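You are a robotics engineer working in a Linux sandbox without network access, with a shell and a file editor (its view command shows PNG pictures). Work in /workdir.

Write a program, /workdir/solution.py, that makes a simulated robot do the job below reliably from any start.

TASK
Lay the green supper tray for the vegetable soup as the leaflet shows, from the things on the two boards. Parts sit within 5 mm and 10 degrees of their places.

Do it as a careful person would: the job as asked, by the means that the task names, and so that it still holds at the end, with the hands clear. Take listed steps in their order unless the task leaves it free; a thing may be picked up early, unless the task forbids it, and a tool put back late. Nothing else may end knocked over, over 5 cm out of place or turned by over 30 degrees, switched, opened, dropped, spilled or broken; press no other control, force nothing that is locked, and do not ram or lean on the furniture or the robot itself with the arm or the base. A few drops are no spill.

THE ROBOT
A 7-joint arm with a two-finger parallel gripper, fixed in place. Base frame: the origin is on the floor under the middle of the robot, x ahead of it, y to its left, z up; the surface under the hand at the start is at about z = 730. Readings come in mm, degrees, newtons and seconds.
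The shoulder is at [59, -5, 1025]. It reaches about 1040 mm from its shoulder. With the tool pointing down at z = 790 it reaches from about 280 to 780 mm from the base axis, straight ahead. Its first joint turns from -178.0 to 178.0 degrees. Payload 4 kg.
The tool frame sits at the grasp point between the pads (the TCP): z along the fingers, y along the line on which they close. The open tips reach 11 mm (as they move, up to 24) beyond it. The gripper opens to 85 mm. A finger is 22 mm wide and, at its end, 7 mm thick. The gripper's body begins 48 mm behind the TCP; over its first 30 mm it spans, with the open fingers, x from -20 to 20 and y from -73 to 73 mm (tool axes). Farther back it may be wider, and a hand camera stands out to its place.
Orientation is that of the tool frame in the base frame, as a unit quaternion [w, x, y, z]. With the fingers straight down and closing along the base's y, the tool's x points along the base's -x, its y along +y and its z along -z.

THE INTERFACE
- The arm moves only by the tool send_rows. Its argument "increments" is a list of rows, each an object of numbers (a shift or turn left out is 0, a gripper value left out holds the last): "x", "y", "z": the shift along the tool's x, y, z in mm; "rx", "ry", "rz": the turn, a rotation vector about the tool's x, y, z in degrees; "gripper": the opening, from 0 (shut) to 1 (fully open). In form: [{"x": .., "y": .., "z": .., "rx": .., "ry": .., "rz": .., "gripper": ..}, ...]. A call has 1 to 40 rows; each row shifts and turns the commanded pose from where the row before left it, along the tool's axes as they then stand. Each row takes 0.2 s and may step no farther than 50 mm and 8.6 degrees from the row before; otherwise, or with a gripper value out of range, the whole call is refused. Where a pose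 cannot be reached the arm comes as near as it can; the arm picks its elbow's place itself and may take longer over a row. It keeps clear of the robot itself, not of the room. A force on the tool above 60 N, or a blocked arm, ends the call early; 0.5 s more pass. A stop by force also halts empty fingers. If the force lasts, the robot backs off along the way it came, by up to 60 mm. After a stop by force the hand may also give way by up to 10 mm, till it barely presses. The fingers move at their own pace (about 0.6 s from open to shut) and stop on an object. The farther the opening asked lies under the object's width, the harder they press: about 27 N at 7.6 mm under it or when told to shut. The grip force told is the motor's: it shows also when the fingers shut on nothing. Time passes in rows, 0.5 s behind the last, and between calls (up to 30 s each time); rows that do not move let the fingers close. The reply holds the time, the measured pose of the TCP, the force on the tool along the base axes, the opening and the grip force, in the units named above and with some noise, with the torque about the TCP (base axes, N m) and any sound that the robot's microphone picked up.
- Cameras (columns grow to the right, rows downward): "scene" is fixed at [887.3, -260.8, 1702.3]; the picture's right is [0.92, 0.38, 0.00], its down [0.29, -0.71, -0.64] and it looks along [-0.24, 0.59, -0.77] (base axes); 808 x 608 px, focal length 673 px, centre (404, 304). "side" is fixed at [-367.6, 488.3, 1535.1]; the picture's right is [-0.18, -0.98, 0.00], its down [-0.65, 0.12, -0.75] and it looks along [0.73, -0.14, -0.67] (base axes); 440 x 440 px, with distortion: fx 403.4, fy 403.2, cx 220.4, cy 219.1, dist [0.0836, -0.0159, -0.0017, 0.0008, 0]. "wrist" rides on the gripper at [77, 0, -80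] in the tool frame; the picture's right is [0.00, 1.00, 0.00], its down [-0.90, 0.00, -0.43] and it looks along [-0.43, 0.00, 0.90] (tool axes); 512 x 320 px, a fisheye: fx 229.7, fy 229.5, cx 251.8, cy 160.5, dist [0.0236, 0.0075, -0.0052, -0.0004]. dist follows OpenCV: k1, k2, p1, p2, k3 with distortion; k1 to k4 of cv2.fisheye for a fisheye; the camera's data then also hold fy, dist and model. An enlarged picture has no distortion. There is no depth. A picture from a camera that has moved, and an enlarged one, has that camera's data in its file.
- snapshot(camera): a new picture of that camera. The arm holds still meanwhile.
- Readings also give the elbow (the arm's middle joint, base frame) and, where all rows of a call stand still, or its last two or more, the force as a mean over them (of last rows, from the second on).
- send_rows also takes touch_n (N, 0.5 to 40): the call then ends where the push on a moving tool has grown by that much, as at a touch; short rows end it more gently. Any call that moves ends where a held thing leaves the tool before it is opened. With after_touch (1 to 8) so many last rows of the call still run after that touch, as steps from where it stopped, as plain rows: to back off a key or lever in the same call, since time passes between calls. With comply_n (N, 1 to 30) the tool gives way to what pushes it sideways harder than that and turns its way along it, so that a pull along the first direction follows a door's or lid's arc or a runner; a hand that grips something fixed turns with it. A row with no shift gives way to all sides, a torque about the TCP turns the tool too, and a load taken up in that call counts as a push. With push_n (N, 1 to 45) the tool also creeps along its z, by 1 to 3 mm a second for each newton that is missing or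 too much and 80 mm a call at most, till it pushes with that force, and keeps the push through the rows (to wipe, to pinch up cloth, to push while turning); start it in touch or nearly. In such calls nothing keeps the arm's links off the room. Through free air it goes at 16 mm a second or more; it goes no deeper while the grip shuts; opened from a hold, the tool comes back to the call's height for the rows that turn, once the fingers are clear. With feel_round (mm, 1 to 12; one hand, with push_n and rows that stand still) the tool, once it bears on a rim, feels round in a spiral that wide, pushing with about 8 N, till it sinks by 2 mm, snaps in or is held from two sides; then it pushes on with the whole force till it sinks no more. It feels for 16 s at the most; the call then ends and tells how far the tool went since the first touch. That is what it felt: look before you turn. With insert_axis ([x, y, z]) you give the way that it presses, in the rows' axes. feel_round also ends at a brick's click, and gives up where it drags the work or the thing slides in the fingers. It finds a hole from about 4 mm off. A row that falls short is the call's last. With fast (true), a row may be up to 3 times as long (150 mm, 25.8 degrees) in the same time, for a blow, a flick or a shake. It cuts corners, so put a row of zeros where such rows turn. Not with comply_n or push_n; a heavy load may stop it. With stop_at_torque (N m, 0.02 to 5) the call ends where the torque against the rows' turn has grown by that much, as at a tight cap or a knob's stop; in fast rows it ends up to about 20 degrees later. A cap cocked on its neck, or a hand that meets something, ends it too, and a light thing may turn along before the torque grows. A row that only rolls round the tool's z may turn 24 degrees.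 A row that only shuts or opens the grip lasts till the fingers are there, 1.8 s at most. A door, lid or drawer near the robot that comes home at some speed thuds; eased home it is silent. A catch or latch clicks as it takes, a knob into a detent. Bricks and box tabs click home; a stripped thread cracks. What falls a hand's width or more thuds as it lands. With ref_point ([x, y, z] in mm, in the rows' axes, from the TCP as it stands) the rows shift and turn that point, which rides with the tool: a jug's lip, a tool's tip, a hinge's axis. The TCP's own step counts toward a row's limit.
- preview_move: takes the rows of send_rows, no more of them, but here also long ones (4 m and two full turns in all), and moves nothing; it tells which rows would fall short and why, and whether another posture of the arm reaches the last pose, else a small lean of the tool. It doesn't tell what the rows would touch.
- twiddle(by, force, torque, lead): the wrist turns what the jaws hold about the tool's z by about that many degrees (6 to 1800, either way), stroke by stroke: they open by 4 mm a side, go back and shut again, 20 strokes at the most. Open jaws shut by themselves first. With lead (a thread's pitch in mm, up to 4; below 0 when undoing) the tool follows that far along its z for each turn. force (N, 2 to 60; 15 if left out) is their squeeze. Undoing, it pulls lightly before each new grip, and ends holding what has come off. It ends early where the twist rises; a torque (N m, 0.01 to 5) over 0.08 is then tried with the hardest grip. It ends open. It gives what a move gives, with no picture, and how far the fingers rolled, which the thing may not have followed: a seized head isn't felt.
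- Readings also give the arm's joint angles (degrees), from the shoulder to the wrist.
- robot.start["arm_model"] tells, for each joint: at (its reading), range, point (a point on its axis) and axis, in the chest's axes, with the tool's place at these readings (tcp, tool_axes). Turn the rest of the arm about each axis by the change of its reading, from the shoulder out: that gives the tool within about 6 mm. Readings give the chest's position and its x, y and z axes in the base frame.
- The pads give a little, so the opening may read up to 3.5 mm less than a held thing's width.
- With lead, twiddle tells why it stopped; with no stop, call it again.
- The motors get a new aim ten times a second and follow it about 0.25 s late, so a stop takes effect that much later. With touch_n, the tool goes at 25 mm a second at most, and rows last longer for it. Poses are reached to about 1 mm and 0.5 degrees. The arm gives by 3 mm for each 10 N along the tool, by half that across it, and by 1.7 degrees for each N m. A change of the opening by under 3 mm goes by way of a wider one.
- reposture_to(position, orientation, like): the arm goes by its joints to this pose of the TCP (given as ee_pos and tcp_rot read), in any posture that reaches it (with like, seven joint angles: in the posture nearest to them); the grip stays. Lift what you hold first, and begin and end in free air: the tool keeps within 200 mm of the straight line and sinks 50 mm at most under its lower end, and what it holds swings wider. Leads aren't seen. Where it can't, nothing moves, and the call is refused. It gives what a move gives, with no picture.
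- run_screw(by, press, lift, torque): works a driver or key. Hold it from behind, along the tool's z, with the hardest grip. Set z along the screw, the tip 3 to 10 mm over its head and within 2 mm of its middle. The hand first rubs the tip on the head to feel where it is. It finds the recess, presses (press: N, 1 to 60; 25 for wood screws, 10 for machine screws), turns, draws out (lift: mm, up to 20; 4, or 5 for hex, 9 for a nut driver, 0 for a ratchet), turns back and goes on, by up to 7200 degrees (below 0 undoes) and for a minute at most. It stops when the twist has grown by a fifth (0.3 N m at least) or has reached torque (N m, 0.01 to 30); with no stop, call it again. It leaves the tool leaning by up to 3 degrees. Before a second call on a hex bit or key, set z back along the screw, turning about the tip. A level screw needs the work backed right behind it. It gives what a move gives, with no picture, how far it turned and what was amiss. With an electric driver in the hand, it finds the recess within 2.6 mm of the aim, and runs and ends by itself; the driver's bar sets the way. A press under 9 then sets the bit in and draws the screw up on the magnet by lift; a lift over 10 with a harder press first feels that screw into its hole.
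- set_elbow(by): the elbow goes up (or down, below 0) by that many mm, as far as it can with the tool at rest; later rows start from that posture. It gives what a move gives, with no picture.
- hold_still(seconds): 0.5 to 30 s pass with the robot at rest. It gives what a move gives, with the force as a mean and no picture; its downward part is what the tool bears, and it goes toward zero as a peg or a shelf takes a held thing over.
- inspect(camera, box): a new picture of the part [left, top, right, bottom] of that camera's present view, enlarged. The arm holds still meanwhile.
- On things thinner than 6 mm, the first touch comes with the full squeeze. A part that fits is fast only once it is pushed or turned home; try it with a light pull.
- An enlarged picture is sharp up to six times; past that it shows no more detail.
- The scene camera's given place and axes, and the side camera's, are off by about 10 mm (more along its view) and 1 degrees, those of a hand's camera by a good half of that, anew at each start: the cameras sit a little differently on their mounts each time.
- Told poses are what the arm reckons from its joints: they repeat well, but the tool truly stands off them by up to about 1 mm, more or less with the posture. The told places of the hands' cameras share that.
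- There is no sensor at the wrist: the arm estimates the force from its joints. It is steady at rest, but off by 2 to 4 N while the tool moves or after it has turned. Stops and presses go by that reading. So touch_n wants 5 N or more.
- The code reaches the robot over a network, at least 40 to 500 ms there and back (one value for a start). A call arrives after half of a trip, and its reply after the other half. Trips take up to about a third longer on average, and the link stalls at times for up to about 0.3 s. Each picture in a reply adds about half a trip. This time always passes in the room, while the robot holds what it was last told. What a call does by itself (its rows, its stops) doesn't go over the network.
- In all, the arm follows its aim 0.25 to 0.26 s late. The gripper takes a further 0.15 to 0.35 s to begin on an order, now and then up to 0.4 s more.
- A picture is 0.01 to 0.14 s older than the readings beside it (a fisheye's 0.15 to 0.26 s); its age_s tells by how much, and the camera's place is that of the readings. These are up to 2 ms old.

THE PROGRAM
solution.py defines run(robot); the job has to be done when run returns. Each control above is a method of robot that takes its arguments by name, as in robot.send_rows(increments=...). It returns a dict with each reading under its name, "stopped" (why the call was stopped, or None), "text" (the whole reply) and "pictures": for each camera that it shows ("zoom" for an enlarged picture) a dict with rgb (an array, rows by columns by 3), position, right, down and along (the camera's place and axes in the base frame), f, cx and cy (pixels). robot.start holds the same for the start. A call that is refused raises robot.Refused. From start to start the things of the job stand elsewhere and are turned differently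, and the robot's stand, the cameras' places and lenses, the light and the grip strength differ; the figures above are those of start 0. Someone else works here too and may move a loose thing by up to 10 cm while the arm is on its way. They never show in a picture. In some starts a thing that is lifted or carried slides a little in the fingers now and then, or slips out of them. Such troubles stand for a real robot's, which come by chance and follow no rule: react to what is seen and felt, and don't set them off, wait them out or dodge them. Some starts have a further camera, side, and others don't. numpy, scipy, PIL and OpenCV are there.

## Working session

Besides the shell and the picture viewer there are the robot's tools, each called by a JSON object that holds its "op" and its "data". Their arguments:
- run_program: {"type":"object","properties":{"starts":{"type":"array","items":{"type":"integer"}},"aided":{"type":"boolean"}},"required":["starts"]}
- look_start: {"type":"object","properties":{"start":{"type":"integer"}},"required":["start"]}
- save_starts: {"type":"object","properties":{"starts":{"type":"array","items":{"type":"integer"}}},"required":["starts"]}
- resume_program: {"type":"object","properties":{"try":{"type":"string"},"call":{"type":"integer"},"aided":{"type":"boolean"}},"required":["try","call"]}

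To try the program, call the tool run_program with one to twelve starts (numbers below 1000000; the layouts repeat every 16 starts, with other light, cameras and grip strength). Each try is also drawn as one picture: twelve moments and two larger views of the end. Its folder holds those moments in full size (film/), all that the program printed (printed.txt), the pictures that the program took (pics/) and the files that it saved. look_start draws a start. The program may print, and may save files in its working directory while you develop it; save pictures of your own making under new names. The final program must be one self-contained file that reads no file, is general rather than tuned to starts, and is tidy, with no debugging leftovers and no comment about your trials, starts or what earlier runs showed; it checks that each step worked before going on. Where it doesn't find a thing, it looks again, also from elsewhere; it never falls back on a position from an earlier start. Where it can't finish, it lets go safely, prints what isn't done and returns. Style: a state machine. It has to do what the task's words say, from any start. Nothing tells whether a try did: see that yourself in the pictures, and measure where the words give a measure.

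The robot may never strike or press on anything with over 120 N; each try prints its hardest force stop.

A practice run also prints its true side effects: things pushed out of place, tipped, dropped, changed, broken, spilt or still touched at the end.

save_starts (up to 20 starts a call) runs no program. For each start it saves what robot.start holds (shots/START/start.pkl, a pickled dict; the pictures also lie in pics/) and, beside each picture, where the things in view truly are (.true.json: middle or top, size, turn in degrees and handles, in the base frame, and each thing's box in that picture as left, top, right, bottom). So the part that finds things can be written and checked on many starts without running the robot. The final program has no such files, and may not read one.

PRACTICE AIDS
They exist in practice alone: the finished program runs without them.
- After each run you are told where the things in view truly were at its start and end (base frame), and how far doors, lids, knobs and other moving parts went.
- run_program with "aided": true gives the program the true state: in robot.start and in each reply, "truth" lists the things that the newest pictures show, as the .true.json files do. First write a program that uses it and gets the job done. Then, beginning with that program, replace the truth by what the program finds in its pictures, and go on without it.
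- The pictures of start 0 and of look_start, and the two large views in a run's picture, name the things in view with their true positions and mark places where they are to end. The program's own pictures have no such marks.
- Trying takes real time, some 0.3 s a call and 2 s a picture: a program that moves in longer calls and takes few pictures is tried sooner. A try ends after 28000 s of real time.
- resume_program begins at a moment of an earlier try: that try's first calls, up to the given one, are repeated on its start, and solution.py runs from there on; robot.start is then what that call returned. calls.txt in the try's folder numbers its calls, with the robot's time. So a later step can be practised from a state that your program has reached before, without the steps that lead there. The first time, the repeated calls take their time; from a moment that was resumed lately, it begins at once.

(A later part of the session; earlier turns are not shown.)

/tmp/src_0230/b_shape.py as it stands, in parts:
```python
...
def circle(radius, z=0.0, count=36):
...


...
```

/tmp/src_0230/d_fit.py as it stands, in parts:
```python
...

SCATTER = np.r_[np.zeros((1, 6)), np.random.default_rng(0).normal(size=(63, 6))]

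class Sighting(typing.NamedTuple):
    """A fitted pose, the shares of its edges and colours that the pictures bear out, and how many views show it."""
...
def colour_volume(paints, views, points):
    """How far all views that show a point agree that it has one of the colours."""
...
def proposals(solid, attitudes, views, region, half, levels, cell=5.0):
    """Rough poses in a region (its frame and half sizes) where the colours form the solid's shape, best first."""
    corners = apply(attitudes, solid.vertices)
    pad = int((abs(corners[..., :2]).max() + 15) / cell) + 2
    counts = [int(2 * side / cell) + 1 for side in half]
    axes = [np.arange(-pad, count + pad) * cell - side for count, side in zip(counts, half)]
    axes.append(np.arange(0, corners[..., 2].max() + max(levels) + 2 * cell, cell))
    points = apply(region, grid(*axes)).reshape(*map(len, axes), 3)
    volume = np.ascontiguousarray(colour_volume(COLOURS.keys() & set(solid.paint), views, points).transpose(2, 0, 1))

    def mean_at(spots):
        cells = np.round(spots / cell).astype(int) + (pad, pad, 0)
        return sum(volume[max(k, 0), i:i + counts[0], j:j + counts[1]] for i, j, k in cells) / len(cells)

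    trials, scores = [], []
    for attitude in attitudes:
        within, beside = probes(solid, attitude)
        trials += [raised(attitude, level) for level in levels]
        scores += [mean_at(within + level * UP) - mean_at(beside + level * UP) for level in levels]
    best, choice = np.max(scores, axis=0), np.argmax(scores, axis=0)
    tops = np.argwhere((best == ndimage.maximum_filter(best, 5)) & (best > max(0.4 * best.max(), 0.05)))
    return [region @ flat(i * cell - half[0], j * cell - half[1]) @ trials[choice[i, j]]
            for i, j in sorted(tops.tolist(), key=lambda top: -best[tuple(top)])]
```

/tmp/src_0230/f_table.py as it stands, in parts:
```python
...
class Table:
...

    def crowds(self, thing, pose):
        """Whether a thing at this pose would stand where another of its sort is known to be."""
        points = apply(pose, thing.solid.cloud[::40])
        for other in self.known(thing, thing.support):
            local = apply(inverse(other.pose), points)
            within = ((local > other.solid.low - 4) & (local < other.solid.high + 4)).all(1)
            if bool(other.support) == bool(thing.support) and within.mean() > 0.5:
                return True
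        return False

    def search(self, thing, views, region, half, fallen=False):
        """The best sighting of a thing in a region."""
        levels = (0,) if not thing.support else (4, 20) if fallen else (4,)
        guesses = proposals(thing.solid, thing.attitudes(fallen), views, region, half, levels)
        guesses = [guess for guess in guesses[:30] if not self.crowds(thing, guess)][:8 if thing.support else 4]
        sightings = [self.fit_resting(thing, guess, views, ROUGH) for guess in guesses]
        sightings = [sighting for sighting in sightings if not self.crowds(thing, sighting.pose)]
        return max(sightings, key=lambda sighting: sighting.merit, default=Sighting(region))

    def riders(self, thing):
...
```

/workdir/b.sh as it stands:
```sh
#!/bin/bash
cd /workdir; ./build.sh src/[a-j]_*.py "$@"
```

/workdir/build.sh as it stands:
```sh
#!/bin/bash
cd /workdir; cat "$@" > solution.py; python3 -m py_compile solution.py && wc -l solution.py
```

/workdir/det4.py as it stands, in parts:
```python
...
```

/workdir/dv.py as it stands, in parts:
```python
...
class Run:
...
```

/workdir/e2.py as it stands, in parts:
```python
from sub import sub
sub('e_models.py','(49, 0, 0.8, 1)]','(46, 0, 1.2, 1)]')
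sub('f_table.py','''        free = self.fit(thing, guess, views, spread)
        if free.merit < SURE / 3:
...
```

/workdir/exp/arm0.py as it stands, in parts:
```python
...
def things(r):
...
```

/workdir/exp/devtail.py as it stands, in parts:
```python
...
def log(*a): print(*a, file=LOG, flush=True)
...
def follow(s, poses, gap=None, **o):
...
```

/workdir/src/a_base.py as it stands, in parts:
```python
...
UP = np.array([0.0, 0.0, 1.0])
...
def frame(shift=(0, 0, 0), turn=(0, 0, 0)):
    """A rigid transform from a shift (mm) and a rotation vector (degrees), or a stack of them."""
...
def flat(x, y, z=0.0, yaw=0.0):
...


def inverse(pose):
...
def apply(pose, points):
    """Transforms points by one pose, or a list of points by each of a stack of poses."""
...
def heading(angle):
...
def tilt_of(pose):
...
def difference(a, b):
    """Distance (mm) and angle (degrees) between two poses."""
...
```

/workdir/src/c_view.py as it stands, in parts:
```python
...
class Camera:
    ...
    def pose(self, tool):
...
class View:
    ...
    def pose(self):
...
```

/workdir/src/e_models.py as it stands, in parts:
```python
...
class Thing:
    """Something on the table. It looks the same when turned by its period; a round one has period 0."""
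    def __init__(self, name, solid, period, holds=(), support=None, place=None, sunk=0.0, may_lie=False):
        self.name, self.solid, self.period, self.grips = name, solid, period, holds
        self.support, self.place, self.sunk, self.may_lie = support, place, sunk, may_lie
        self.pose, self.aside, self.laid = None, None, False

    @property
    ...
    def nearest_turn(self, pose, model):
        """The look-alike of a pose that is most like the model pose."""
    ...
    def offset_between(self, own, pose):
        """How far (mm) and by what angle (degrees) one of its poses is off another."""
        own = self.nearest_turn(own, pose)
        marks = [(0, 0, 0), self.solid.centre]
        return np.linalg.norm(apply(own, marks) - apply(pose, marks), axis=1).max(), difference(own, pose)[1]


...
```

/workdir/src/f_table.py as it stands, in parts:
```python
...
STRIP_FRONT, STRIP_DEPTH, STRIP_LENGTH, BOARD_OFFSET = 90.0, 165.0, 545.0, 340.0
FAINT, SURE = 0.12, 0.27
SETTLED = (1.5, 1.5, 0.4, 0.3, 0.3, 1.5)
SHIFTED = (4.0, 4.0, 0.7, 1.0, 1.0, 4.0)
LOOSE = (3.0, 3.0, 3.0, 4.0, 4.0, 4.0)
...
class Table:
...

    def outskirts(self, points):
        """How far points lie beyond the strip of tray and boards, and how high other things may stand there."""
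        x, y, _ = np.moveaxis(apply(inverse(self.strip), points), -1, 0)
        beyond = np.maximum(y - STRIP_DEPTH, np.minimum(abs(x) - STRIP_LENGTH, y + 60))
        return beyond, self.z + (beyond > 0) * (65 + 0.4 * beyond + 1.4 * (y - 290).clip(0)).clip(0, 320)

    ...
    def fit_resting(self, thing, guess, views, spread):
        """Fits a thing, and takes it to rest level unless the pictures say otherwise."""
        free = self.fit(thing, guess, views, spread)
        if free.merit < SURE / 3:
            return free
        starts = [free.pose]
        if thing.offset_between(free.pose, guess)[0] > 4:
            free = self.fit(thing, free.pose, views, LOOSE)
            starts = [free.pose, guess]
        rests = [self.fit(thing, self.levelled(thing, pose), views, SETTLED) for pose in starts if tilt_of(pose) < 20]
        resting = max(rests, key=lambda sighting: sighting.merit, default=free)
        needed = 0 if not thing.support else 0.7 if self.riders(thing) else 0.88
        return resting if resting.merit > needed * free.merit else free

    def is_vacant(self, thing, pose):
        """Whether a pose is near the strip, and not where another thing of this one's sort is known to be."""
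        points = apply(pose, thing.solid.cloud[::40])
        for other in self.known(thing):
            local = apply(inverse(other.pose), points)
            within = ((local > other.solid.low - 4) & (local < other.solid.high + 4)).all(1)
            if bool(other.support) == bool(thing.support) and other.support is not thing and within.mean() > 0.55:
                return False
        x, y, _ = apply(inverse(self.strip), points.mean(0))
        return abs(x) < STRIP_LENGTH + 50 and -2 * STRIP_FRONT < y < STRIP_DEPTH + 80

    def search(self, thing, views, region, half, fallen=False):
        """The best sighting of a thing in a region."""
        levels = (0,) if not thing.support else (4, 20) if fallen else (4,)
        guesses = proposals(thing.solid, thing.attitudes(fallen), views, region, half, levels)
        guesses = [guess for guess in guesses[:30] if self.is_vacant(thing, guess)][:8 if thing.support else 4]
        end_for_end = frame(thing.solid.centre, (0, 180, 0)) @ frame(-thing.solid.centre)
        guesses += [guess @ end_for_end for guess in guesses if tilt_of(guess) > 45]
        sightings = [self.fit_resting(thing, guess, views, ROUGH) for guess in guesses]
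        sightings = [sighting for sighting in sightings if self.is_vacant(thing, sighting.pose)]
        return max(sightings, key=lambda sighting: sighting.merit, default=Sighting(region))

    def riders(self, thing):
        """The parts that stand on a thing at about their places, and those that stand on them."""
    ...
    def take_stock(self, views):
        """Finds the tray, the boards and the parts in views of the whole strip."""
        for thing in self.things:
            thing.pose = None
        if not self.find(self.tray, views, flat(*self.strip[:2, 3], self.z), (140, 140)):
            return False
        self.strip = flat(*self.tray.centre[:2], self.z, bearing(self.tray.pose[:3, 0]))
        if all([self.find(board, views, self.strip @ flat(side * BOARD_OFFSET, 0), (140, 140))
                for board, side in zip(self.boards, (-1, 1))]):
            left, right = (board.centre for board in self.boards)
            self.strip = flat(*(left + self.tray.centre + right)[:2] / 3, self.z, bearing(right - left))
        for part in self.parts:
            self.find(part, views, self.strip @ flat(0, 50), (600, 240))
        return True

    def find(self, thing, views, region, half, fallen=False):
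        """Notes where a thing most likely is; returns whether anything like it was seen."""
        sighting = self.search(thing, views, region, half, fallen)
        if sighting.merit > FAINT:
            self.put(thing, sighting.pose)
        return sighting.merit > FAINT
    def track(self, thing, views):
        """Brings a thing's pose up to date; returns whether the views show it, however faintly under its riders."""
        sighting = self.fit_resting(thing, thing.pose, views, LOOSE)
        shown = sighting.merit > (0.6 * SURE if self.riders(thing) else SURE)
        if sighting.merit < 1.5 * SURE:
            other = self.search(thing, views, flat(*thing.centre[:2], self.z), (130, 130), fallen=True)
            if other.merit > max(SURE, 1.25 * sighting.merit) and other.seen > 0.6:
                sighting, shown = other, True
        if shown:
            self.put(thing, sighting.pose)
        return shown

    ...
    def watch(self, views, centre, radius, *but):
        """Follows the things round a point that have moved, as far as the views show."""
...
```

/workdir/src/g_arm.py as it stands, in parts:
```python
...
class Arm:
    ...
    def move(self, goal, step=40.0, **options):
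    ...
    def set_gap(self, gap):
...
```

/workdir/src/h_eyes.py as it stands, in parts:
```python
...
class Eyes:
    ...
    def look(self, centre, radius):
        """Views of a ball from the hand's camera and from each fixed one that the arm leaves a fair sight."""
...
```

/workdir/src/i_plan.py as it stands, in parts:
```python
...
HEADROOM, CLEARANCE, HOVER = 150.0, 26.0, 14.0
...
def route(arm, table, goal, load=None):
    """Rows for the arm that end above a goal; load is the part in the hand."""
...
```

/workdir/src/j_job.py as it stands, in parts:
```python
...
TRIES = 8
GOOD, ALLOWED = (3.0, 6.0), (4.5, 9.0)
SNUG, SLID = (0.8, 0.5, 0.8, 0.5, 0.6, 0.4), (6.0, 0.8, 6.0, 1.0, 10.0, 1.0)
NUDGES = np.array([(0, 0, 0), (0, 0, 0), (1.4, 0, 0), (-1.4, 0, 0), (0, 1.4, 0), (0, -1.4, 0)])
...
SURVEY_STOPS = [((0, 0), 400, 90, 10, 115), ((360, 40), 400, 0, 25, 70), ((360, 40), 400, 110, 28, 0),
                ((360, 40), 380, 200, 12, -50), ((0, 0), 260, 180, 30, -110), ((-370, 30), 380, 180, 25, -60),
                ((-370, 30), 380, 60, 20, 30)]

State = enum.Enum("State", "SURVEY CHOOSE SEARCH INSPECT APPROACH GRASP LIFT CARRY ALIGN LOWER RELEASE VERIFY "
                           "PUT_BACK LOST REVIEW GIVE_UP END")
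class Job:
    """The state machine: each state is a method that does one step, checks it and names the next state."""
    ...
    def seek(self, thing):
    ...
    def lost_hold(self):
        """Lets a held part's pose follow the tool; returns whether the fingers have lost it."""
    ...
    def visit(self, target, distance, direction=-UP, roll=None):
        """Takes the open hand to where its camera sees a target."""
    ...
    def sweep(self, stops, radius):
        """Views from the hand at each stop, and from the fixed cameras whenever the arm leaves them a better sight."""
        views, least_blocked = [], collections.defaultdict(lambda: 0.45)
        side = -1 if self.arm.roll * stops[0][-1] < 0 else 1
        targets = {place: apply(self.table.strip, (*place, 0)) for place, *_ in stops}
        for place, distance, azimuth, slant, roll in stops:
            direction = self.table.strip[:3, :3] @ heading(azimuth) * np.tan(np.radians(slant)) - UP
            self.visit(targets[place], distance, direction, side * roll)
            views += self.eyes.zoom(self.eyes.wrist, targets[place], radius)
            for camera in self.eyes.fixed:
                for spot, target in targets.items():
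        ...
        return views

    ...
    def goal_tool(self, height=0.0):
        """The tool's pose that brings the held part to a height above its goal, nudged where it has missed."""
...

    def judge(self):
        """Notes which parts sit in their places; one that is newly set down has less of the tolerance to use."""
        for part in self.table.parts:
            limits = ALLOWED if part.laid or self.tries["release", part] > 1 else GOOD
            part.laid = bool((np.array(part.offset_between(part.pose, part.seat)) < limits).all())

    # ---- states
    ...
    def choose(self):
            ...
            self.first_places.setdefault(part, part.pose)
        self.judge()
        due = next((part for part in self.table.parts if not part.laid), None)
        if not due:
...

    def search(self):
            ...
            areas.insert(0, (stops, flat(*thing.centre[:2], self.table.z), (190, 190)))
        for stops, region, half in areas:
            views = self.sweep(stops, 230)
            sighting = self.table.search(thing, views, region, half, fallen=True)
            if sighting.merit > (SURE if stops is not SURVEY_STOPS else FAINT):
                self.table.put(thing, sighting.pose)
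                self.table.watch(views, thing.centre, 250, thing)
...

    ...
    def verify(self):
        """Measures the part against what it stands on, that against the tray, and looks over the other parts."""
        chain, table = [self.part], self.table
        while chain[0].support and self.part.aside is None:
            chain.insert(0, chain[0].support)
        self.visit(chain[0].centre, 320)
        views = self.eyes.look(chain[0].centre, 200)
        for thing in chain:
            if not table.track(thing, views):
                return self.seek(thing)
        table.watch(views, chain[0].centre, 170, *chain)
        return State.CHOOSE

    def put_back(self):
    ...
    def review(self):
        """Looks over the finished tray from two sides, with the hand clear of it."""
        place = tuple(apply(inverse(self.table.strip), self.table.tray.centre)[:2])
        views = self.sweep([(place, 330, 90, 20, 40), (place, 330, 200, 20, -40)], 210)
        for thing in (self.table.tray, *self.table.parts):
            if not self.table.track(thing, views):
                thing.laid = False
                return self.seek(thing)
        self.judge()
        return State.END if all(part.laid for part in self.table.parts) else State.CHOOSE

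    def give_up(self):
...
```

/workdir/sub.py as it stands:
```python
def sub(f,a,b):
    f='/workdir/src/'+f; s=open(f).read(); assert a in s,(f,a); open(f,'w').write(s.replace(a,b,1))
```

```bash
cd /workdir && cat > e3.py <<'E'
from sub import sub
sub('f_table.py','''    def is_vacant(self, thing, pose):
        """Whether a pose is near the strip, and not where another thing of this one's sort is known to be."""
''','''    def crowds(self, thing, pose):
        """Whether a thing at this pose would stand where another of its sort is known to be."""
''')
sub('f_table.py','''                return False
        x, y, _ = apply(inverse(self.strip), points.mean(0))
        return abs(x) < STRIP_LENGTH + 50 and -2 * STRIP_FRONT < y < STRIP_DEPTH + 80
''','''                return True
        return False

    def is_off_table(self, point, views):
        """Whether the views show the dark floor round a point."""
        return colour_volume(["black"], views, circle(45, self.z) + (*point[:2], 0)).mean() > 0.25
''')
sub('f_table.py','if self.is_vacant(thing, guess)][:8','if not self.crowds(thing, guess)][:8')
sub('f_table.py','''        sightings = [sighting for sighting in sightings if self.is_vacant(thing, sighting.pose)]
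        return max(sightings, key=lambda sighting: sighting.merit, default=Sighting(region))
''','''        for sighting in sorted(sightings, key=lambda sighting: -sighting.merit):
            centre = apply(sighting.pose, thing.solid.centre)
            if not self.crowds(thing, sighting.pose) and not self.is_off_table(centre, views):
                return sighting
        return Sighting(region)
''')
sub('f_table.py','0.7 if self.riders(thing) else 0.88','0.7 if free.seen < 1.7 or self.riders(thing) else 0.88')
sub('f_table.py','''        """Brings a thing's pose up to date; returns whether the views show it, however faintly under its riders."""
        sighting = self.fit_resting(thing, thing.pose, views, LOOSE)
        shown = sighting.merit > (0.6 * SURE if self.riders(thing) else SURE)
        if sighting.merit < 1.5 * SURE:
            other = self.search(thing, views, flat(*thing.centre[:2], self.z), (130, 130), fallen=True)
            if other.merit > max(SURE, 1.25 * sighting.merit) and other.seen > 0.6:
''','''        """Brings a thing's pose up to date; returns whether the views show it, however faintly under its riders."""
        sighting = self.fit_resting(thing, thing.pose, views, LOOSE)
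        shown = sighting.merit > thing.least_merit * (0.6 if self.riders(thing) else 1)
        if sighting.merit < 1.5 * SURE:
            other = self.search(thing, views, flat(*thing.centre[:2], self.z), (130, 130), fallen=True)
            if other.merit > max(thing.least_merit, 1.25 * sighting.merit) and other.seen > 0.6:
''')
sub('f_table.py','FAINT, SURE = 0.12, 0.27\n','')
sub('d_fit.py','SCATTER = ','FAINT, SURE = 0.12, 0.27\nSCATTER = ')
sub('e_models.py','''        self.pose, self.aside, self.laid = None, None, False
''','''        self.pose, self.aside, self.laid, self.least_merit = None, None, False, SURE
        self.marks = [(0, 0, 0), solid.centre]
        if support:
            support.marks.append(place[:3, 3])
''')
sub('e_models.py','''        """How far (mm) and by what angle (degrees) one of its poses is off another."""
        own = self.nearest_turn(own, pose)
        marks = [(0, 0, 0), self.solid.centre]
        return np.linalg.norm(apply(own, marks) - apply(pose, marks), axis=1).max(), difference(own, pose)[1]
''','''        """How far (mm) one of its poses is off another at its foot, middle and seats, and by what angle (degrees)."""
        own = self.nearest_turn(own, pose)
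        shifts = apply(own, self.marks) - apply(pose, self.marks)
        return np.linalg.norm(shifts, axis=1).max(), difference(own, pose)[1]
''')
sub('j_job.py','GOOD, ALLOWED = (3.0, 6.0), (4.5, 9.0)\n','ALLOWED = np.array([4.5, 9.0])\n')
sub('j_job.py','''                ((-370, 30), 380, 60, 20, 30)]
''','''                ((-370, 30), 380, 60, 20, 30)]
CHECK_STOPS = [(0, 0, None), (90, 20, 40), (200, 20, -40), (320, 20, 0)]
''')
sub('j_job.py','''    def judge(self):
        """Notes which parts sit in their places; one that is newly set down has less of the tolerance to use."""
        for part in self.table.parts:
            limits = ALLOWED if part.laid or self.tries["release", part] > 1 else GOOD
            part.laid = bool((np.array(part.offset_between(part.pose, part.seat)) < limits).all())
''','''    def sits(self, part):
        """Whether a part is in its place; one that is newly set down gets more of the tolerance with each try."""
        share = 1 if part.laid else min(0.4 + 0.15 * self.tries["release", part], 1)
        return bool((part.offset_between(part.pose, part.seat) < share * ALLOWED).all())

    def check(self, parts, least):
        """Measures the tray and parts on it from side after side till all sit well; returns a thing that is unseen."""
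        table, views, missing = self.table, [], None
        for count, (azimuth, slant, roll) in enumerate(CHECK_STOPS, 1):
            self.visit(table.tray.centre, 320, table.slanted(azimuth, slant), roll)
            views += self.eyes.look(table.tray.centre, 200)
            missing = next((thing for thing in (table.tray, *parts) if not table.track(thing, views)), None)
            if count >= least and not missing and all(map(self.sits, parts)):
                break
        table.watch(views, table.tray.centre, 170, table.tray, *parts)
        return missing
''')
sub('j_job.py','''            direction = self.table.strip[:3, :3] @ heading(azimuth) * np.tan(np.radians(slant)) - UP
            self.visit(targets[place], distance, direction, side * roll)
''','''            self.visit(targets[place], distance, self.table.slanted(azimuth, slant), side * roll)
''')
sub('f_table.py','''    def outskirts(self, points):''','''    def slanted(self, azimuth, slant):
        """A downward direction that leans towards an azimuth of the strip."""
        return self.strip[:3, :3] @ heading(azimuth) * np.tan(np.radians(slant)) - UP

    def outskirts(self, points):''')
sub('j_job.py','''        self.judge()
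        due = next(''','''        for part in self.table.parts:
            part.laid = self.sits(part)
        due = next(''')
sub('j_job.py','''        """Measures the part against what it stands on, that against the tray, and looks over the other parts."""
        chain, table = [self.part], self.table
        while chain[0].support and self.part.aside is None:
            chain.insert(0, chain[0].support)
        self.visit(chain[0].centre, 320)
        views = self.eyes.look(chain[0].centre, 200)
        for thing in chain:
            if not table.track(thing, views):
                return self.seek(thing)
        table.watch(views, chain[0].centre, 170, *chain)
        return State.CHOOSE
''','''        """Measures the part against what it stands on, that against the tray, and looks over the other parts."""
        part = self.part
        if part.aside is not None:
            self.visit(part.centre, 280)
            return State.CHOOSE if self.table.track(part, self.eyes.look(part.centre, 170)) else self.seek(part)
        missing = self.check([part] if part.support is self.table.tray else [part.support, part], least=1)
        return self.seek(missing) if missing else State.CHOOSE
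''')
sub('j_job.py','''        """Looks over the finished tray from two sides, with the hand clear of it."""
        place = tuple(apply(inverse(self.table.strip), self.table.tray.centre)[:2])
        views = self.sweep([(place, 330, 90, 20, 40), (place, 330, 200, 20, -40)], 210)
        for thing in (self.table.tray, *self.table.parts):
            if not self.table.track(thing, views):
                thing.laid = False
                return self.seek(thing)
        self.judge()
        return State.END if all(part.laid for part in self.table.parts) else State.CHOOSE
''','''        """Looks over the finished tray from several sides, with the hand clear of it."""
        missing = self.check(self.table.parts, least=3)
        if missing:
            missing.laid = False
            return self.seek(missing)
        return State.END if all(map(self.sits, self.table.parts)) else State.CHOOSE
''')
sub('j_job.py','''        for stops, region, half in areas:
            views = self.sweep(stops, 230)
            sighting = self.table.search(thing, views, region, half, fallen=True)
            if sighting.merit > (SURE if stops is not SURVEY_STOPS else FAINT):
''','''        thing.least_merit *= 0.88
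        for stops, region, half in areas:
            views = self.sweep(stops, 230)
            sighting = self.table.search(thing, views, region, half, fallen=True)
            if sighting.merit > (thing.least_merit if stops is not SURVEY_STOPS else FAINT):
''')
E
python e3.py; cat > t2.py <<'E'
from dv import *
r=Run('015_start35')
for ns in ([53,54,55],list(range(56,61)),list(range(82,96)),list(range(116,129))):
    V=r.views(*ns); tb=r.table(52); t=tb.things[5]; t0=time.time()
    s=tb.search(t,V,tb.strip@flat(0,50),(700,280),True); print(s[1:],apply(inverse(tb.strip),apply(s.pose,t.solid.centre)),tilt_of(s.pose),time.time()-t0)
    t.pose=s.pose; u=Thing('x',t.solid,0,support=t.support,place=t.place,may_lie=True)
    s=tb.search(u,V,tb.strip@flat(0,50),(700,280),True); print('  second',s[1:],apply(inverse(tb.strip),apply(s.pose,t.solid.centre)),tilt_of(s.pose))
    print([round(float(colour_volume(["black"], V, circle(45, tb.z) + (*apply(tb.strip,(*p,0))[:2], 0)).mean()),2) for p in ((297,-39),(-638,158),(-649,160),(300,-165))])
E
python t2.py
```

```text
(np.float64(0.4588120684437615), np.float64(0.7200996190564226), np.float64(3.0)) [297.8 -39.   39.2] 0.5289448796250199 1.346012830734253
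  second (np.float64(0.19406588160591662), np.float64(0.6800498360187203), np.float64(1.1688060759734185)) [ 121.9 -204.3   11. ] 100.7879674800654
[0.02, 0.0, 0.0, 0.05]
(np.float64(0.4232817548081724), np.float64(0.6971519542364613), np.float64(5.0)) [297.3 -39.2  38.8] 0.2187688506022877 1.8337578773498535
  second (np.float64(0.23241792059636388), np.float64(0.4868164255498156), np.float64(1.1735132166193218)) [546.8  57.1  20.2] 100.69273447007615
[0.02, 0.0, 0.0, 0.1]
(np.float64(0.2367879827836501), np.float64(0.5581139004894037), np.float64(2.271885342056694)) [-189.1 -202.5   35.5] 93.2579999038848 2.6684389114379883
  second (np.float64(0.44637627624164583), np.float64(0.7245515556832336), np.float64(6.0)) [298.6 -39.3  39. ] 0.7637267329165442
[0.02, 0.21, 0.25, 0.1]
(np.float64(0.42994702929820905), np.float64(0.6806243794510727), np.float64(5.8459021089108205)) [297.6 -39.2  39. ] 0.6086926568882228 2.486499309539795
  second (np.float64(0.2611444844654709), np.float64(0.8972352339442392), np.float64(1.053537853143827)) [-652.   161.3   42.2] 85.6115165285174
[0.02, 0.17, 0.22, 0.16]
```

```bash
cd /workdir && cat > e4.py <<'E'
from sub import sub
sub('f_table.py','''
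    def is_off_table(self, point, views):
        """Whether the views show the dark floor round a point."""
        return colour_volume(["black"], views, circle(45, self.z) + (*point[:2], 0)).mean() > 0.25
''','')
sub('f_table.py','''        for sighting in sorted(sightings, key=lambda sighting: -sighting.merit):
            centre = apply(sighting.pose, thing.solid.centre)
            if not self.crowds(thing, sighting.pose) and not self.is_off_table(centre, views):
                return sighting
        return Sighting(region)
''','''        sightings = [sighting for sighting in sightings if not self.crowds(thing, sighting.pose)]
        return max(sightings, key=lambda sighting: sighting.merit, default=Sighting(region))
''')
sub('f_table.py','guesses[:30] if not self.crowds(thing, guess)][:8 if','guesses[:40] if not self.crowds(thing, guess)][:14 if')
sub('d_fit.py','mean_at(within + level * UP) - mean_at(beside','mean_at(within + level * UP) - 1.4 * mean_at(beside')
E
python e4.py; sed -i '$d' t2.py; python t2.py; (python det4.py 16 17 18 19 20 21 22 23 > /tmp/a.txt &  python det4.py 24 25 26 27 28 29 30 31 > /tmp/b.txt; wait; cat /tmp/a.txt /tmp/b.txt)
```

```text
(np.float64(0.4588120684437615), np.float64(0.7200996190564226), np.float64(3.0)) [297.8 -39.   39.2] 0.5289448796250199 1.3747408390045166
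  second (np.float64(0.19406588160591662), np.float64(0.6800498360187203), np.float64(1.1688060759734185)) [ 121.9 -204.3   11. ] 100.7879674800654
(np.float64(0.5298089535564002), np.float64(0.41347377720610295), np.float64(0.13127142021785607)) [-205.1  -96.    22.6] 88.96165784106199 1.9996836185455322
  second (np.float64(0.42915051641936586), np.float64(0.7391521536582388), np.float64(0.12838952593407987)) [694.7 113.8  45.5] 81.37338490958116
(np.float64(0.44637627624164583), np.float64(0.7245515556832336), np.float64(6.0)) [298.6 -39.3  39. ] 0.7637267329165442 3.5092670917510986
  second (np.float64(0.24416448285204556), np.float64(0.9456189305713574), np.float64(1.6673038021056645)) [-693.4   30.8    4.2] 100.88650001491504
(np.float64(0.42994702929820905), np.float64(0.6806243794510727), np.float64(5.8459021089108205)) [297.6 -39.2  39. ] 0.6086926568882228 2.766570806503296
  second (np.float64(0.2772096324617544), np.float64(0.9049805691391835), np.float64(1.0933172516803102)) [-670.   164.8   30.5] 83.35714449289512
16 True [ -0. -14.] -44 1,0 3,0 1,0 1,0 1,0 0,0 1,0 1,0 1,0 1,0 1,0 1,0 1,0 1,0 1,0 [-328, 327] 34
17 True [-14.  13.] -88 1,0 2,0 1,0 0,0 1,0 0,0 1,0 0,0 1,0 1,0 1,0 1,0 1,0 0,0 0,0 [-378, 334] 33
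18 True [-10.   0.] -91 1,0 1,0 1,0 1,0 1,0 0,0 1,0 2,0 1,0 1,0 0,0 1,0 1,0 0,0 0,0 [-363, 332] 32
19 True [ 5. -8.] -46 1,0 2,0 1,0 0,0 1,0 1,0 0,0 1,0 1,0 1,0 1,0 1,0 0,0 1,0 1,0 [-322, 336] 34
20 True [2. 1.] -45 1,0 2,0 1,0 1,0 0,0 1,0 1,0 1,0 0,0 0,0 1,0 0,0 1,0 1,0 0,0 [-325, 330] 32
21 True [-5.  9.] -48 2,1 4,0 2,0 2,0 3,0 4,0 3,0 2,0 2,0 2,0 2,0 3,1 2,0 2,1 3,0 [-346, 329] 37
22 True [-5.  0.] -44 1,0 2,0 1,0 0,0 0,0 1,0 1,0 1,0 1,0 0,0 0,0 1,0 0,0 1,0 1,0 [-337, 322] 25
23 True [-6. 14.] -46 2,0 3,0 2,0 2,1 2,0 1,0 1,0 1,0 2,0 1,0 1,0 1,0 2,0 2,0 1,0 [-345, 325] 39
24 True [  1. -17.] -44 1,0 2,0 0,0 0,0 1,0 1,0 0,0 1,0 2,0 1,0 1,0 1,0 0,0 0,0 0,0 [-336, 339] 40
25 True [ 0. -2.] -44 1,0 2,0 1,0 2,0 1,0 2,0 2,0 1,0 2,0 2,0 1,0 1,0 1,0 -- 0,0 [-344, 347] 29
26 True [-5. 10.] -91 1,0 2,0 0,0 0,0 1,0 1,0 0,0 1,0 0,0 0,0 0,0 0,0 0,0 1,0 1,0 [-339, 324] 28
27 True [-1.  4.] -44 1,0 3,0 1,0 1,0 1,0 2,0 2,0 1,0 0,0 1,0 0,0 2,0 1,0 1,0 1,0 [-334, 332] 28
28 True [-7.  7.] -44 1,0 2,0 0,0 1,0 1,0 1,0 2,0 1,0 1,0 1,0 1,0 0,0 1,0 0,0 1,0 [-346, 324] 33
29 True [-4. 20.] -91 2,0 3,0 1,0 1,0 0,0 1,0 1,0 1,0 1,0 2,0 1,0 1,0 2,0 -- 1,0 [-330, 319] 29
30 True [0. 2.] -44 1,0 3,0 1,0 0,0 0,0 0,0 0,0 0,0 2,0 1,0 1,0 1,0 1,0 1,0 1,0 [-327, 328] 37
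31 True [ 6. -0.] -48 2,0 3,0 1,0 1,0 1,0 1,0 0,0 2,0 1,0 1,0 1,0 1,0 1,0 0,0 2,0 [-337, 354] 41
```

```bash
cd /workdir && cat > e5.py <<'E'
from sub import sub
sub('d_fit.py','mean_at(within + level * UP) - 1.4 * mean_at(beside','mean_at(within + level * UP) - mean_at(beside')
sub('f_table.py','''        sightings = [sighting for sighting in sightings if not self.crowds(thing, sighting.pose)]
''','''        sightings = [sighting for sighting in sightings if sighting.seen > 0.6 and not self.crowds(thing, sighting.pose)]
''')
sub('f_table.py',''' and other.seen > 0.6:''',':')
E
python e5.py; python t2.py; (python det4.py 25 21 > /tmp/a.txt &  python det4.py 29 31 > /tmp/b.txt; wait; cat /tmp/a.txt /tmp/b.txt)
```

```text
(np.float64(0.4588120684437615), np.float64(0.7200996190564226), np.float64(3.0)) [297.8 -39.   39.2] 0.5289448796250199 1.2119488716125488
  second (np.float64(0.19406588160591662), np.float64(0.6800498360187203), np.float64(1.1688060759734185)) [ 121.9 -204.3   11. ] 100.7879674800654
(np.float64(0.4232817548081724), np.float64(0.6971519542364613), np.float64(5.0)) [297.3 -39.2  38.8] 0.2187688506022877 2.3384628295898438
  second (np.float64(0.23590175249175438), np.float64(0.5855130783066966), np.float64(1.0)) [ -99.7 -168.5   21.7] 86.62103665027573
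(np.float64(0.44637627624164583), np.float64(0.7245515556832336), np.float64(6.0)) [298.6 -39.3  39. ] 0.7637267329165442 3.4018659591674805
  second (np.float64(0.3270693228298472), np.float64(0.7216598336608185), np.float64(0.9364194991854458)) [-654.2  235.8   22.7] 82.10267102581597
(np.float64(0.42994702929820905), np.float64(0.6806243794510727), np.float64(5.8459021089108205)) [297.6 -39.2  39. ] 0.6086926568882228 4.141269207000732
  second (np.float64(0.2772096324617544), np.float64(0.9049805691391835), np.float64(1.0933172516803102)) [-670.   164.8   30.5] 83.35714449289512
25 True [ 0. -2.] -44 1,0 2,0 1,0 2,0 1,0 2,0 2,0 1,0 2,0 2,0 1,0 1,0 2,0 1,0 0,0 [-344, 347] 50
21 True [-5.  9.] -48 2,1 4,0 2,0 2,0 3,0 4,0 3,0 2,0 2,0 2,0 2,0 3,1 2,0 2,1 3,0 [-346, 329] 40
29 True [-4. 20.] -91 2,0 3,0 1,0 1,0 0,0 1,0 1,0 1,0 1,0 2,0 1,0 1,0 2,0 1,0 1,0 [-330, 319] 43
31 True [ 6. -0.] -48 2,0 3,0 1,0 1,0 1,0 1,0 0,0 2,0 1,0 1,0 1,0 1,0 1,0 0,0 2,0 [-337, 354] 47
```

```bash
cd /workdir && cat > e6.py <<'E'
from sub import sub
sub('f_table.py','''        guesses = [guess for guess in guesses[:40] if not self.crowds(thing, guess)][:14 if thing.support else 4]
''','''        count = 4 if not thing.support else 14 if fallen else 8
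        guesses = [guess for guess in guesses[:40] if not self.crowds(thing, guess)][:count]
''')
sub('f_table.py','''        sightings = [sighting for sighting in sightings if sighting.seen > 0.6 and not self.crowds(thing, sighting.pose)]
        return max(sightings, key=lambda sighting: sighting.merit, default=Sighting(region))
''','''        sightings = [one for one in sightings if one.seen > 0.6 and not self.crowds(thing, one.pose)]
        return max(sightings, key=lambda one: one.merit * min(one.seen, 3) ** 0.3, default=Sighting(region))
''')
E
python e6.py; cat > exp/drop.py <<'E'

# ======== forced drops, to practise the recoveries
DROPS = {0: .3, 1: .3, 2: .5, 3: .3, 4: .6, 5: .3, 6: .3, 7: .3, 10: .3, 11: .3}
_carry = Job.carry
def carry(s):
    k = s.table.parts.index(s.part)
    if k not in DROPS: return _carry(s)
    share = DROPS.pop(k); poses = route(s.arm, s.table, s.goal_tool(s.part.sunk + HOVER), s.part)
    s.arm.follow(poses[:max(int(share * len(poses)), 1)]); s.lost_hold()
    log('DROP', s.part.name, apply(inverse(s.table.strip), s.part.pose[:3, 3]))
    s.arm.set_gap(s.plan.grip.opening + 6); s.arm.move(s.arm.aim @ frame((0, 0, -70))); s.arm.set_gap(0)
    return State.LOST
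Job.carry = carry
_give_up = Job.give_up
def give_up(s):
    _give_up(s); p = s.sought or s.part; print('gave up', s.trouble); log('SKIP', s.trouble)
    if p not in s.table.parts or s.tries['skip',] > 3: return State.END
    s.tries['skip',] += 1; s.sought = None
    for q in [p] + [q for q in s.table.parts if q.support is p]: s.table.parts.remove(q)
    s.table.parts0 = getattr(s.table, 'parts0', None)
    return State.CHOOSE
Job.give_up = give_up
E
sed -i 's/k = s.table.parts.index(s.part)/k = s.table.things.index(s.part) - 3/' exp/drop.py; ./b.sh exp/devtail.py exp/drop.py && python -c "import solution" && rm -f log.txt; awk 'length>120{print FILENAME": "FNR}' src/*.py
```

```text
1800 solution.py
src/i_plan.py: 51
```

{"op": "run_program", "data": {"starts": [41], "aided": true}}

```text
start 41: the program ran to its end; ended at 1000 s after 767 calls; force stops 0; side effects: none; picture: runs/016_start41/film.png
truly, at the start (base frame, mm): green supper tray middle [465.0, 286.0, 738.0], turned -50.0 degrees; cruet block middle [739.0, 113.0, 752.0], turned -38.0 degrees; olive oil cruet middle [762.0, 266.0, 788.0], turned -101.0 degrees; salt pot middle [601.0, 53.0, 769.0], turned -33.0 degrees; pepper pot middle [850.0, 29.0, 769.0], turned -112.0 degrees; almond oil cruet middle [636.0, -19.0, 797.0], turned 0.0 degrees; yellow saucer middle [205.0, 682.0, 748.0], turned -41.0 degrees; yellow bowl middle [340.0, 548.0, 766.0], turned 177.0 degrees; toast rack middle [218.0, 396.0, 754.0], turned 120.0 degrees; toast half middle [724.0, -73.0, 768.0], turned -38.0 degrees; toast half middle [746.0, -44.0, 768.0], turned -38.0 degrees; toast half middle [768.0, -16.0, 768.0], turned -38.0 degrees; yellow spoon middle [127.0, 510.0, 750.0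], turned -41.0 degrees; beech board middle [715.0, 42.0, 742.0], turned -38.0 degrees
truly, at the end (base frame, mm): green supper tray middle [465.0, 286.0, 738.0], turned -50.0 degrees; cruet block middle [517.0, 329.0, 747.0], turned -50.0 degrees; olive oil cruet middle [470.0, 386.0, 798.0], turned -144.0 degrees; salt pot middle [502.0, 348.0, 770.0], turned -80.0 degrees; pepper pot middle [732.0, 206.0, 745.0], turned -36.0 degrees; almond oil cruet middle [564.0, 273.0, 798.0], turned 34.0 degrees; yellow saucer middle [388.0, 331.0, 744.0], turned -52.0 degrees; yellow bowl middle [388.0, 332.0, 765.0], turned 159.0 degrees; toast rack middle [503.0, 192.0, 749.0], turned 130.0 degrees; toast half middle [522.0, 210.0, 769.0], turned -50.0 degrees; toast half middle [483.0, 176.0, 769.0], turned -50.0 degrees; toast half middle [503.0, 193.0, 769.0], turned -51.0 degrees; yellow spoon middle [444.0, 253.0, 745.0], turned -140.0 degrees; bread slice middle [710.0, 438.0, 769.0]; bread plate middle [693.0, 432.0, 749.0], turned -45.0 degrees; soup spoon middle [603.0, 522.0, 768.0], turned -48.0 degrees
gave up the pepper pot was not found
The tray is laid.
real 1370 {'survey': 1, 'inspect': 30, 'grasp': 24, 'lost': 11, 'search': 16, 'release': 11, 'put_back': 2, 'review': 1}
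```

```bash
cd /workdir; grep -n 'DROP\|SKIP\|=> inspect\|=> search\|=> grasp [^L]\|=> lift [^C]\|=> align [^AL]\|=> lower [^R]\|=> approach [^G]\|=> verify\|  search ' runs/016_start41/log.txt | cut -c1-175 | head -120
```

```text
25:      search tray sup 0.56 fill 0.96 seen 5.3 [-1.  -5.5  7.6] tilt 0
26:      search board sup 0.41 fill 0.57 seen 5.6 [-343.9  -39.4    4.1] tilt 0
27:      search board sup 0.29 fill 0.41 seen 5.8 [347.3  36.6  12.2] tilt 0
28:      search cruet block sup 0.74 fill 0.78 seen 5.6 [316.1  66.4  21.8] tilt 0
29:      search salt pot sup 0.48 fill 0.66 seen 6.0 [259.2 -72.2  39.5] tilt 0
30:      search pepper pot sup 0.45 fill 0.77 seen 5.0 [453.6  84.3  39.2] tilt 1
31:      search olive oil cruet sup 0.42 fill 0.70 seen 5.0 [226.3 192.6  57.7] tilt 0
32:      search almond oil cruet sup 0.53 fill 0.71 seen 5.5 [334.4 -99.4  66.5] tilt 0
33:      search saucer sup 0.68 fill 0.93 seen 3.7 [-462.9  103.7   17.1] tilt 15
34:      search bowl sup 0.33 fill 0.73 seen 5.7 [-272.5  101.4   35.9] tilt 0
35:      search toast rack sup 0.51 fill 0.75 seen 5.6 [-254.2  -92.9   24.2] tilt 0
36:      search toast sup 0.55 fill 0.55 seen 4.3 [434.6 -76.4  37.3] tilt 0
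37:      search toast sup 0.54 fill 0.59 seen 4.6 [430.7 -40.8  37.5] tilt 0
38:      search toast sup 0.52 fill 0.70 seen 4.9 [427.1  -5.4  37.2] tilt 0
39:      search spoon sup 0.81 fill 0.83 seen 4.7 [-398.2  -73.2   22.4] tilt 0
70:  => inspect APPROACH cpu 1.3 cost 0.5 lean 15 strain 0.0 at [316.8  65.9   9. ] tilt 0 grip [ 0.   0.  15.3] TRUE err [-0.6 -0.4 -0.2] yaw -0.2 tilt 0
93:DROP cruet block [239.2  66.4  41.1]
109:      search cruet block sup 0.67 fill 0.66 seen 5.0 [238.7  66.8  23.6] tilt 2
118:  => search CHOOSE cpu 1.5  
133:  => inspect APPROACH cpu 1.1 cost 0.2 lean 2 strain 0.0 at [238.3  67.   10.3] tilt 2 grip [ 0.   0.  12.5] TRUE err [ 0.2  1.7 -3. ] yaw -0.2 tilt 2
193:  => verify CHOOSE cpu 0.3 offset [0.6 0.3] [0.4 0.1 0.2] TRUE err [ 0.2  0.1 -0.9] yaw -0.3 tilt 0
207:  => inspect APPROACH cpu 0.9 cost 0.0 lean 0 strain 0.0 at [260.4 -72.5   9. ] tilt 0 grip [ 0.  0. 26.] TRUE err [ 0.6 -0.5  0.5] yaw -0.0 tilt 0
231:DROP salt pot [190.8 -36.7  52.1]
247:      search salt pot sup 0.70 fill 0.86 seen 5.0 [177.1 -24.4  21.9] tilt 70
252:  => search CHOOSE cpu 1.0  
264:  => inspect APPROACH cpu 1.1 cost 0.5 lean 57 strain 0.0 at [204.1 -35.4  14.1] tilt 71 grip [-2.2  1.8 26.4] TRUE err [-0.9  1.   0.1] yaw -0.0 tilt 71
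329:  => verify CHOOSE cpu 0.4 offset [0.3 0.2] [0.1 0.  0.2] TRUE err [-1.6 -0.4  0.3] yaw -0.0 tilt 0
342:  => inspect APPROACH cpu 1.1 cost 1.5 lean 31 strain 0.0 at [453.6  83.8   8.8] tilt 1 grip [ 1.   5.4 27.5] TRUE err [-0.9  0.8  0.3] yaw -0.0 tilt 0
365:DROP pepper pot [251.2  75.4  49.9]
381:      search pepper pot sup 0.49 fill 0.83 seen 4.9 [246.4 128.   13.6] tilt 91
386:  => search CHOOSE cpu 0.9  
396:  => inspect SEARCH cpu 2.6  TRUE err [ 0.1 -0.2 -1.6] yaw 0.0 tilt 91
406:      search pepper pot sup 0.47 fill 0.81 seen 4.9 [247.1 128.3  11.8] tilt 91
411:  => search CHOOSE cpu 0.9  
421:  => inspect SEARCH cpu 2.8  TRUE err [-0.1  0.2 -2.1] yaw -0.0 tilt 91
431:      search pepper pot sup 0.49 fill 0.83 seen 5.0 [246.3 129.3  12.4] tilt 91
435:  => search CHOOSE cpu 0.9  
445:  => inspect SEARCH cpu 2.8  TRUE err [-0.6  0.5 -2.4] yaw -0.0 tilt 91
455:      search pepper pot sup 0.45 fill 0.81 seen 4.9 [246.2 128.   10.4] tilt 92
459:  => search CHOOSE cpu 0.9  
469:  => inspect SEARCH cpu 2.7  TRUE err [-0.5  0.8 -2.7] yaw 0.0 tilt 91
479:      search pepper pot sup 0.51 fill 0.87 seen 4.9 [245.4 128.5  12.1] tilt 91
483:  => search CHOOSE cpu 0.9  
493:  => inspect SEARCH cpu 2.7  TRUE err [-0.5  0.1 -1.9] yaw 0.0 tilt 91
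495:  => search GIVE_UP cpu 0.0  
499:SKIP the pepper pot was not found
510:  => inspect APPROACH cpu 0.9 cost 1.1 lean 30 strain 0.0 at [226.3 192.7  -0.3] tilt 0 grip [-1.9  5.2 55.5] TRUE err [-0.3  0.6 -0.3] yaw -0.0 tilt 0
533:DROP olive oil cruet [198.5 156.3  99.4]
549:      search olive oil cruet sup 0.45 fill 0.71 seen 5.0 [126.8 130.8  16.3] tilt 90
554:  => search CHOOSE cpu 1.2  
567:  => inspect APPROACH cpu 1.3 cost 6.8 lean 46 strain 0.0 at [183.6 147.2  16.6] tilt 89 grip [ 0.6 -3.5 56.5] TRUE err [ 0.   0.6 -0.8] yaw -0.0 tilt 90
632:  => verify CHOOSE cpu 0.5 offset [0.4 0.2] [ 0.2 -0.2 -0.2] TRUE err [ 0.6 -0.8 -0.5] yaw -0.0 tilt 0
645:  => inspect APPROACH cpu 0.9 cost 0.0 lean 0 strain 0.0 at [ 335.  -100.4    8.8] tilt 0 grip [ 0.  0. 54.] TRUE err [-0.1 -0.6 -0.2] yaw -0.0 tilt 0
668:  => lift PUT_BACK cpu 0.4 hold change [0. 0. 0.] [0. 0. 0.] support  TRUE err [-1.6 -0.8 39.9] yaw -0.0 tilt 1
680:      search almond oil cruet sup 0.54 fill 0.73 seen 3.0 [334.3 -98.6  66.9] tilt 0
684:  => inspect INSPECT cpu 0.9  TRUE err [-0.4  1.3 -0.2] yaw -0.0 tilt 0
695:  => inspect APPROACH cpu 0.9 cost 0.0 lean 0 strain 0.0 at [334.7 -98.7   8.8] tilt 0 grip [ 0.  0. 54.] TRUE err [-0.2  0.8 -0.2] yaw -0.0 tilt 0
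718:  => lift PUT_BACK cpu 0.4 hold change [-0.2 -0.9 19.5] [ 2.   0.2 -0. ] support  TRUE err [-0.4  0.2 -0.4] yaw 0.0 tilt 2
734:  => inspect APPROACH cpu 0.9 cost 0.0 lean 0 strain 0.0 at [333.  -95.6   8.8] tilt 0 grip [ 0.  0. 54.] TRUE err [-0.3  1.2 -0.2] yaw 0.0 tilt 0
756:DROP almond oil cruet [197.9 -13.4  47.8]
772:      search almond oil cruet sup 0.54 fill 0.67 seen 5.0 [189.8 -12.6  57.3] tilt 0
779:  => search CHOOSE cpu 2.7  
792:  => inspect APPROACH cpu 1.0 cost 0.0 lean 0 strain 0.0 at [190.5 -12.9  -0.1] tilt 0 grip [ 0.  0. 54.] TRUE err [-0.  -0.2 -0.1] yaw -0.0 tilt 0
859:  => verify CHOOSE cpu 0.5 offset [0.7 0.4] [ 0.6 -0.4 -0.1] TRUE err [-0.7  0.5 -0.4] yaw 0.0 tilt 0
872:  => inspect APPROACH cpu 0.9 cost 2.7 lean 39 strain 0.1 at [-463.1  101.7    8.3] tilt 15 grip [ 46.3 -26.8  13.2] TRUE err [-0.2  0.9 -1.1] yaw -0.0 tilt 16
896:DROP saucer [-388.9   11.6   46.6]
912:      search saucer sup 0.77 fill 0.87 seen 5.0 [-384.5    8.3   18.1] tilt 0
916:  => search CHOOSE cpu 1.4  
930:  => inspect APPROACH cpu 0.9 cost 1.4 lean 46 strain 0.0 at [-384.3    8.4    9.3] tilt 0 grip [52.7 -9.3 13.2] TRUE err [ 0.   0.2 -0.8] yaw 0.0 tilt 0
966:      search saucer sup 0.66 fill 0.91 seen 5.0 [-306.4  -24.6   24.7] tilt 13
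974:  => search CHOOSE cpu 1.1  
987:  => inspect APPROACH cpu 0.9 cost 1.9 lean 35 strain 0.0 at [-303.3  -24.3   15.7] tilt 13 grip [53.5 -0.  13.2] TRUE err [ 0.7  0.3 -1.6] yaw -0.0 tilt 13
1052:  => verify CHOOSE cpu 0.5 offset [0.7 0.5] [-0.1 -0.4  0.6] TRUE err [-0.2  0.5 -1. ] yaw -0.0 tilt 0
1065:  => inspect APPROACH cpu 0.9 cost 0.0 lean 10 strain 0.0 at [-273.1  102.6    9.1] tilt 0 grip [44.6 16.2 36. ] TRUE err [0.3 1.5 0.2] yaw 0.0 tilt 0
1088:DROP bowl [-253.4   66.4   35.2]
1104:      search bowl sup 0.41 fill 0.78 seen 5.0 [-250.3   67.6   35.9] tilt 0
1110:  => search CHOOSE cpu 1.2  
1124:  => inspect APPROACH cpu 0.9 cost 0.0 lean 10 strain 0.0 at [-250.7   68.3    8.9] tilt 0 grip [-47.5   0.   36. ] TRUE err [-0.4  1.3 -0.1] yaw 0.0 tilt 0
1194:  => verify CHOOSE cpu 0.6 offset [0.9 0.2] [-0.7  0.6  0.1] TRUE err [ 0.5 -0.2 -0.6] yaw 0.0 tilt 0
1207:  => inspect APPROACH cpu 1.1 cost 3.0 lean 0 strain 0.5 at [-251.9  -94.4    8.9] tilt 0 grip [ -0.  -25.5   6. ] TRUE err [-0.5  1.2  0.2] yaw -0.5 tilt 0
1231:DROP toast rack [-210.5  -41.8   78.5]
1248:      search toast rack sup 0.53 fill 0.78 seen 5.1 [-208.   -42.4   23.8] tilt 0
1256:  => search CHOOSE cpu 1.5  
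1271:  => inspect APPROACH cpu 1.2 cost 2.1 lean 0 strain 0.4 at [-208.   -42.5    8.9] tilt 0 grip [ -0.  -25.5   6. ] TRUE err [0.2 0.  0.2] yaw -0.1 tilt 0
1337:  => verify CHOOSE cpu 0.7 offset [0.9 0.2] [-0.8  0.3  0.1] TRUE err [ 0.   1.2 -0.9] yaw -0.3 tilt 0
1349:  => inspect APPROACH cpu 1.0 cost 1.9 lean 15 strain 0.0 at [434.6 -76.6   8.9] tilt 0 grip [ 0.  -0.  45.8] TRUE err [-0.2  1.2 -0.4] yaw -0.0 tilt 0
1421:  => verify CHOOSE cpu 0.7 offset [1.2 0.6] [-1.2 -0.2  0. ] TRUE err [ 0.   0.1 -1. ] yaw -0.4 tilt 0
1432:  => inspect APPROACH cpu 0.9 cost 0.7 lean 15 strain 0.0 at [431.3 -40.9   8.9] tilt 0 grip [ 0.  -0.  38.8] TRUE err [ 0.3  0.1 -0.5] yaw -0.0 tilt 0
1505:  => verify CHOOSE cpu 0.8 offset [0.5 0.2] [-0.4  0.3 -0.1] TRUE err [ 0.4  1.2 -1. ] yaw -0.3 tilt 0
1515:  => inspect APPROACH cpu 1.1 cost 2.8 lean 15 strain 0.0 at [428.   -5.2   8.9] tilt 0 grip [ 0.  -0.  53.3] TRUE err [ 0.8  0.1 -0.4] yaw -0.1 tilt 0
1538:DROP toast [348.6 -13.7  57.7]
1554:      search toast sup 0.60 fill 0.76 seen 5.0 [347.6 -12.8  37.3] tilt 0
1556:  => search CHOOSE cpu 1.0  
1567:  => inspect APPROACH cpu 1.1 cost 2.7 lean 15 strain 0.0 at [347.8 -13.3   8.9] tilt 0 grip [ 0.  -0.  53.3] TRUE err [-0.4  0.2 -0.4] yaw -0.6 tilt 0
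1613:      search toast rack sup 0.16 fill 0.77 seen 2.0 [ 135.8 -168.4   15.2] tilt 0
1632:      search toast rack sup 0.09 fill 0.64 seen 2.0 [ 159.6 -156.6   22.4] tilt 4
1643:  => verify CHOOSE cpu 1.1 offset [0.7 0.1] [-0.7 -0.1 -0.1] TRUE err [-0.1  0.9 -1.1] yaw 0.6 tilt 0
1653:  => inspect APPROACH cpu 0.8 cost 4.5 lean 0 strain 0.1 at [-400.6  -73.5    9.1] tilt 0 grip [46.   0.   1.2] TRUE err [0.2 0.9 2.3] yaw 0.3 tilt 23
1676:DROP spoon [-317.9  -58.9   33.8]
1692:      search spoon sup 0.82 fill 0.83 seen 5.0 [-313.   -60.3   22.3] tilt 0
1695:  => search CHOOSE cpu 1.1  
1705:  => inspect APPROACH cpu 0.8 cost 4.4 lean 0 strain 0.3 at [-314.7  -59.4    9.1] tilt 0 grip [46.   0.   1.2] TRUE err [0.3 0.9 2.3] yaw 0.4 tilt 23
1775:  => verify CHOOSE cpu 0.9 offset [1.2 0.5] [-0.9 -0.8  0.4] TRUE err [-0.8  0.9  1.6] yaw -0.5 tilt 23
1799:      search toast rack sup 0.12 fill 0.58 seen 2.8 [  62.2 -166.5   15.4] tilt 0
1828:      search toast rack sup 0.12 fill 0.74 seen 3.3 [ 138.7 -167.9   24.2] tilt 0
1857:      search toast rack sup 0.17 fill 0.78 seen 4.1 [ 160.6 -168.2   15. ] tilt 0
```

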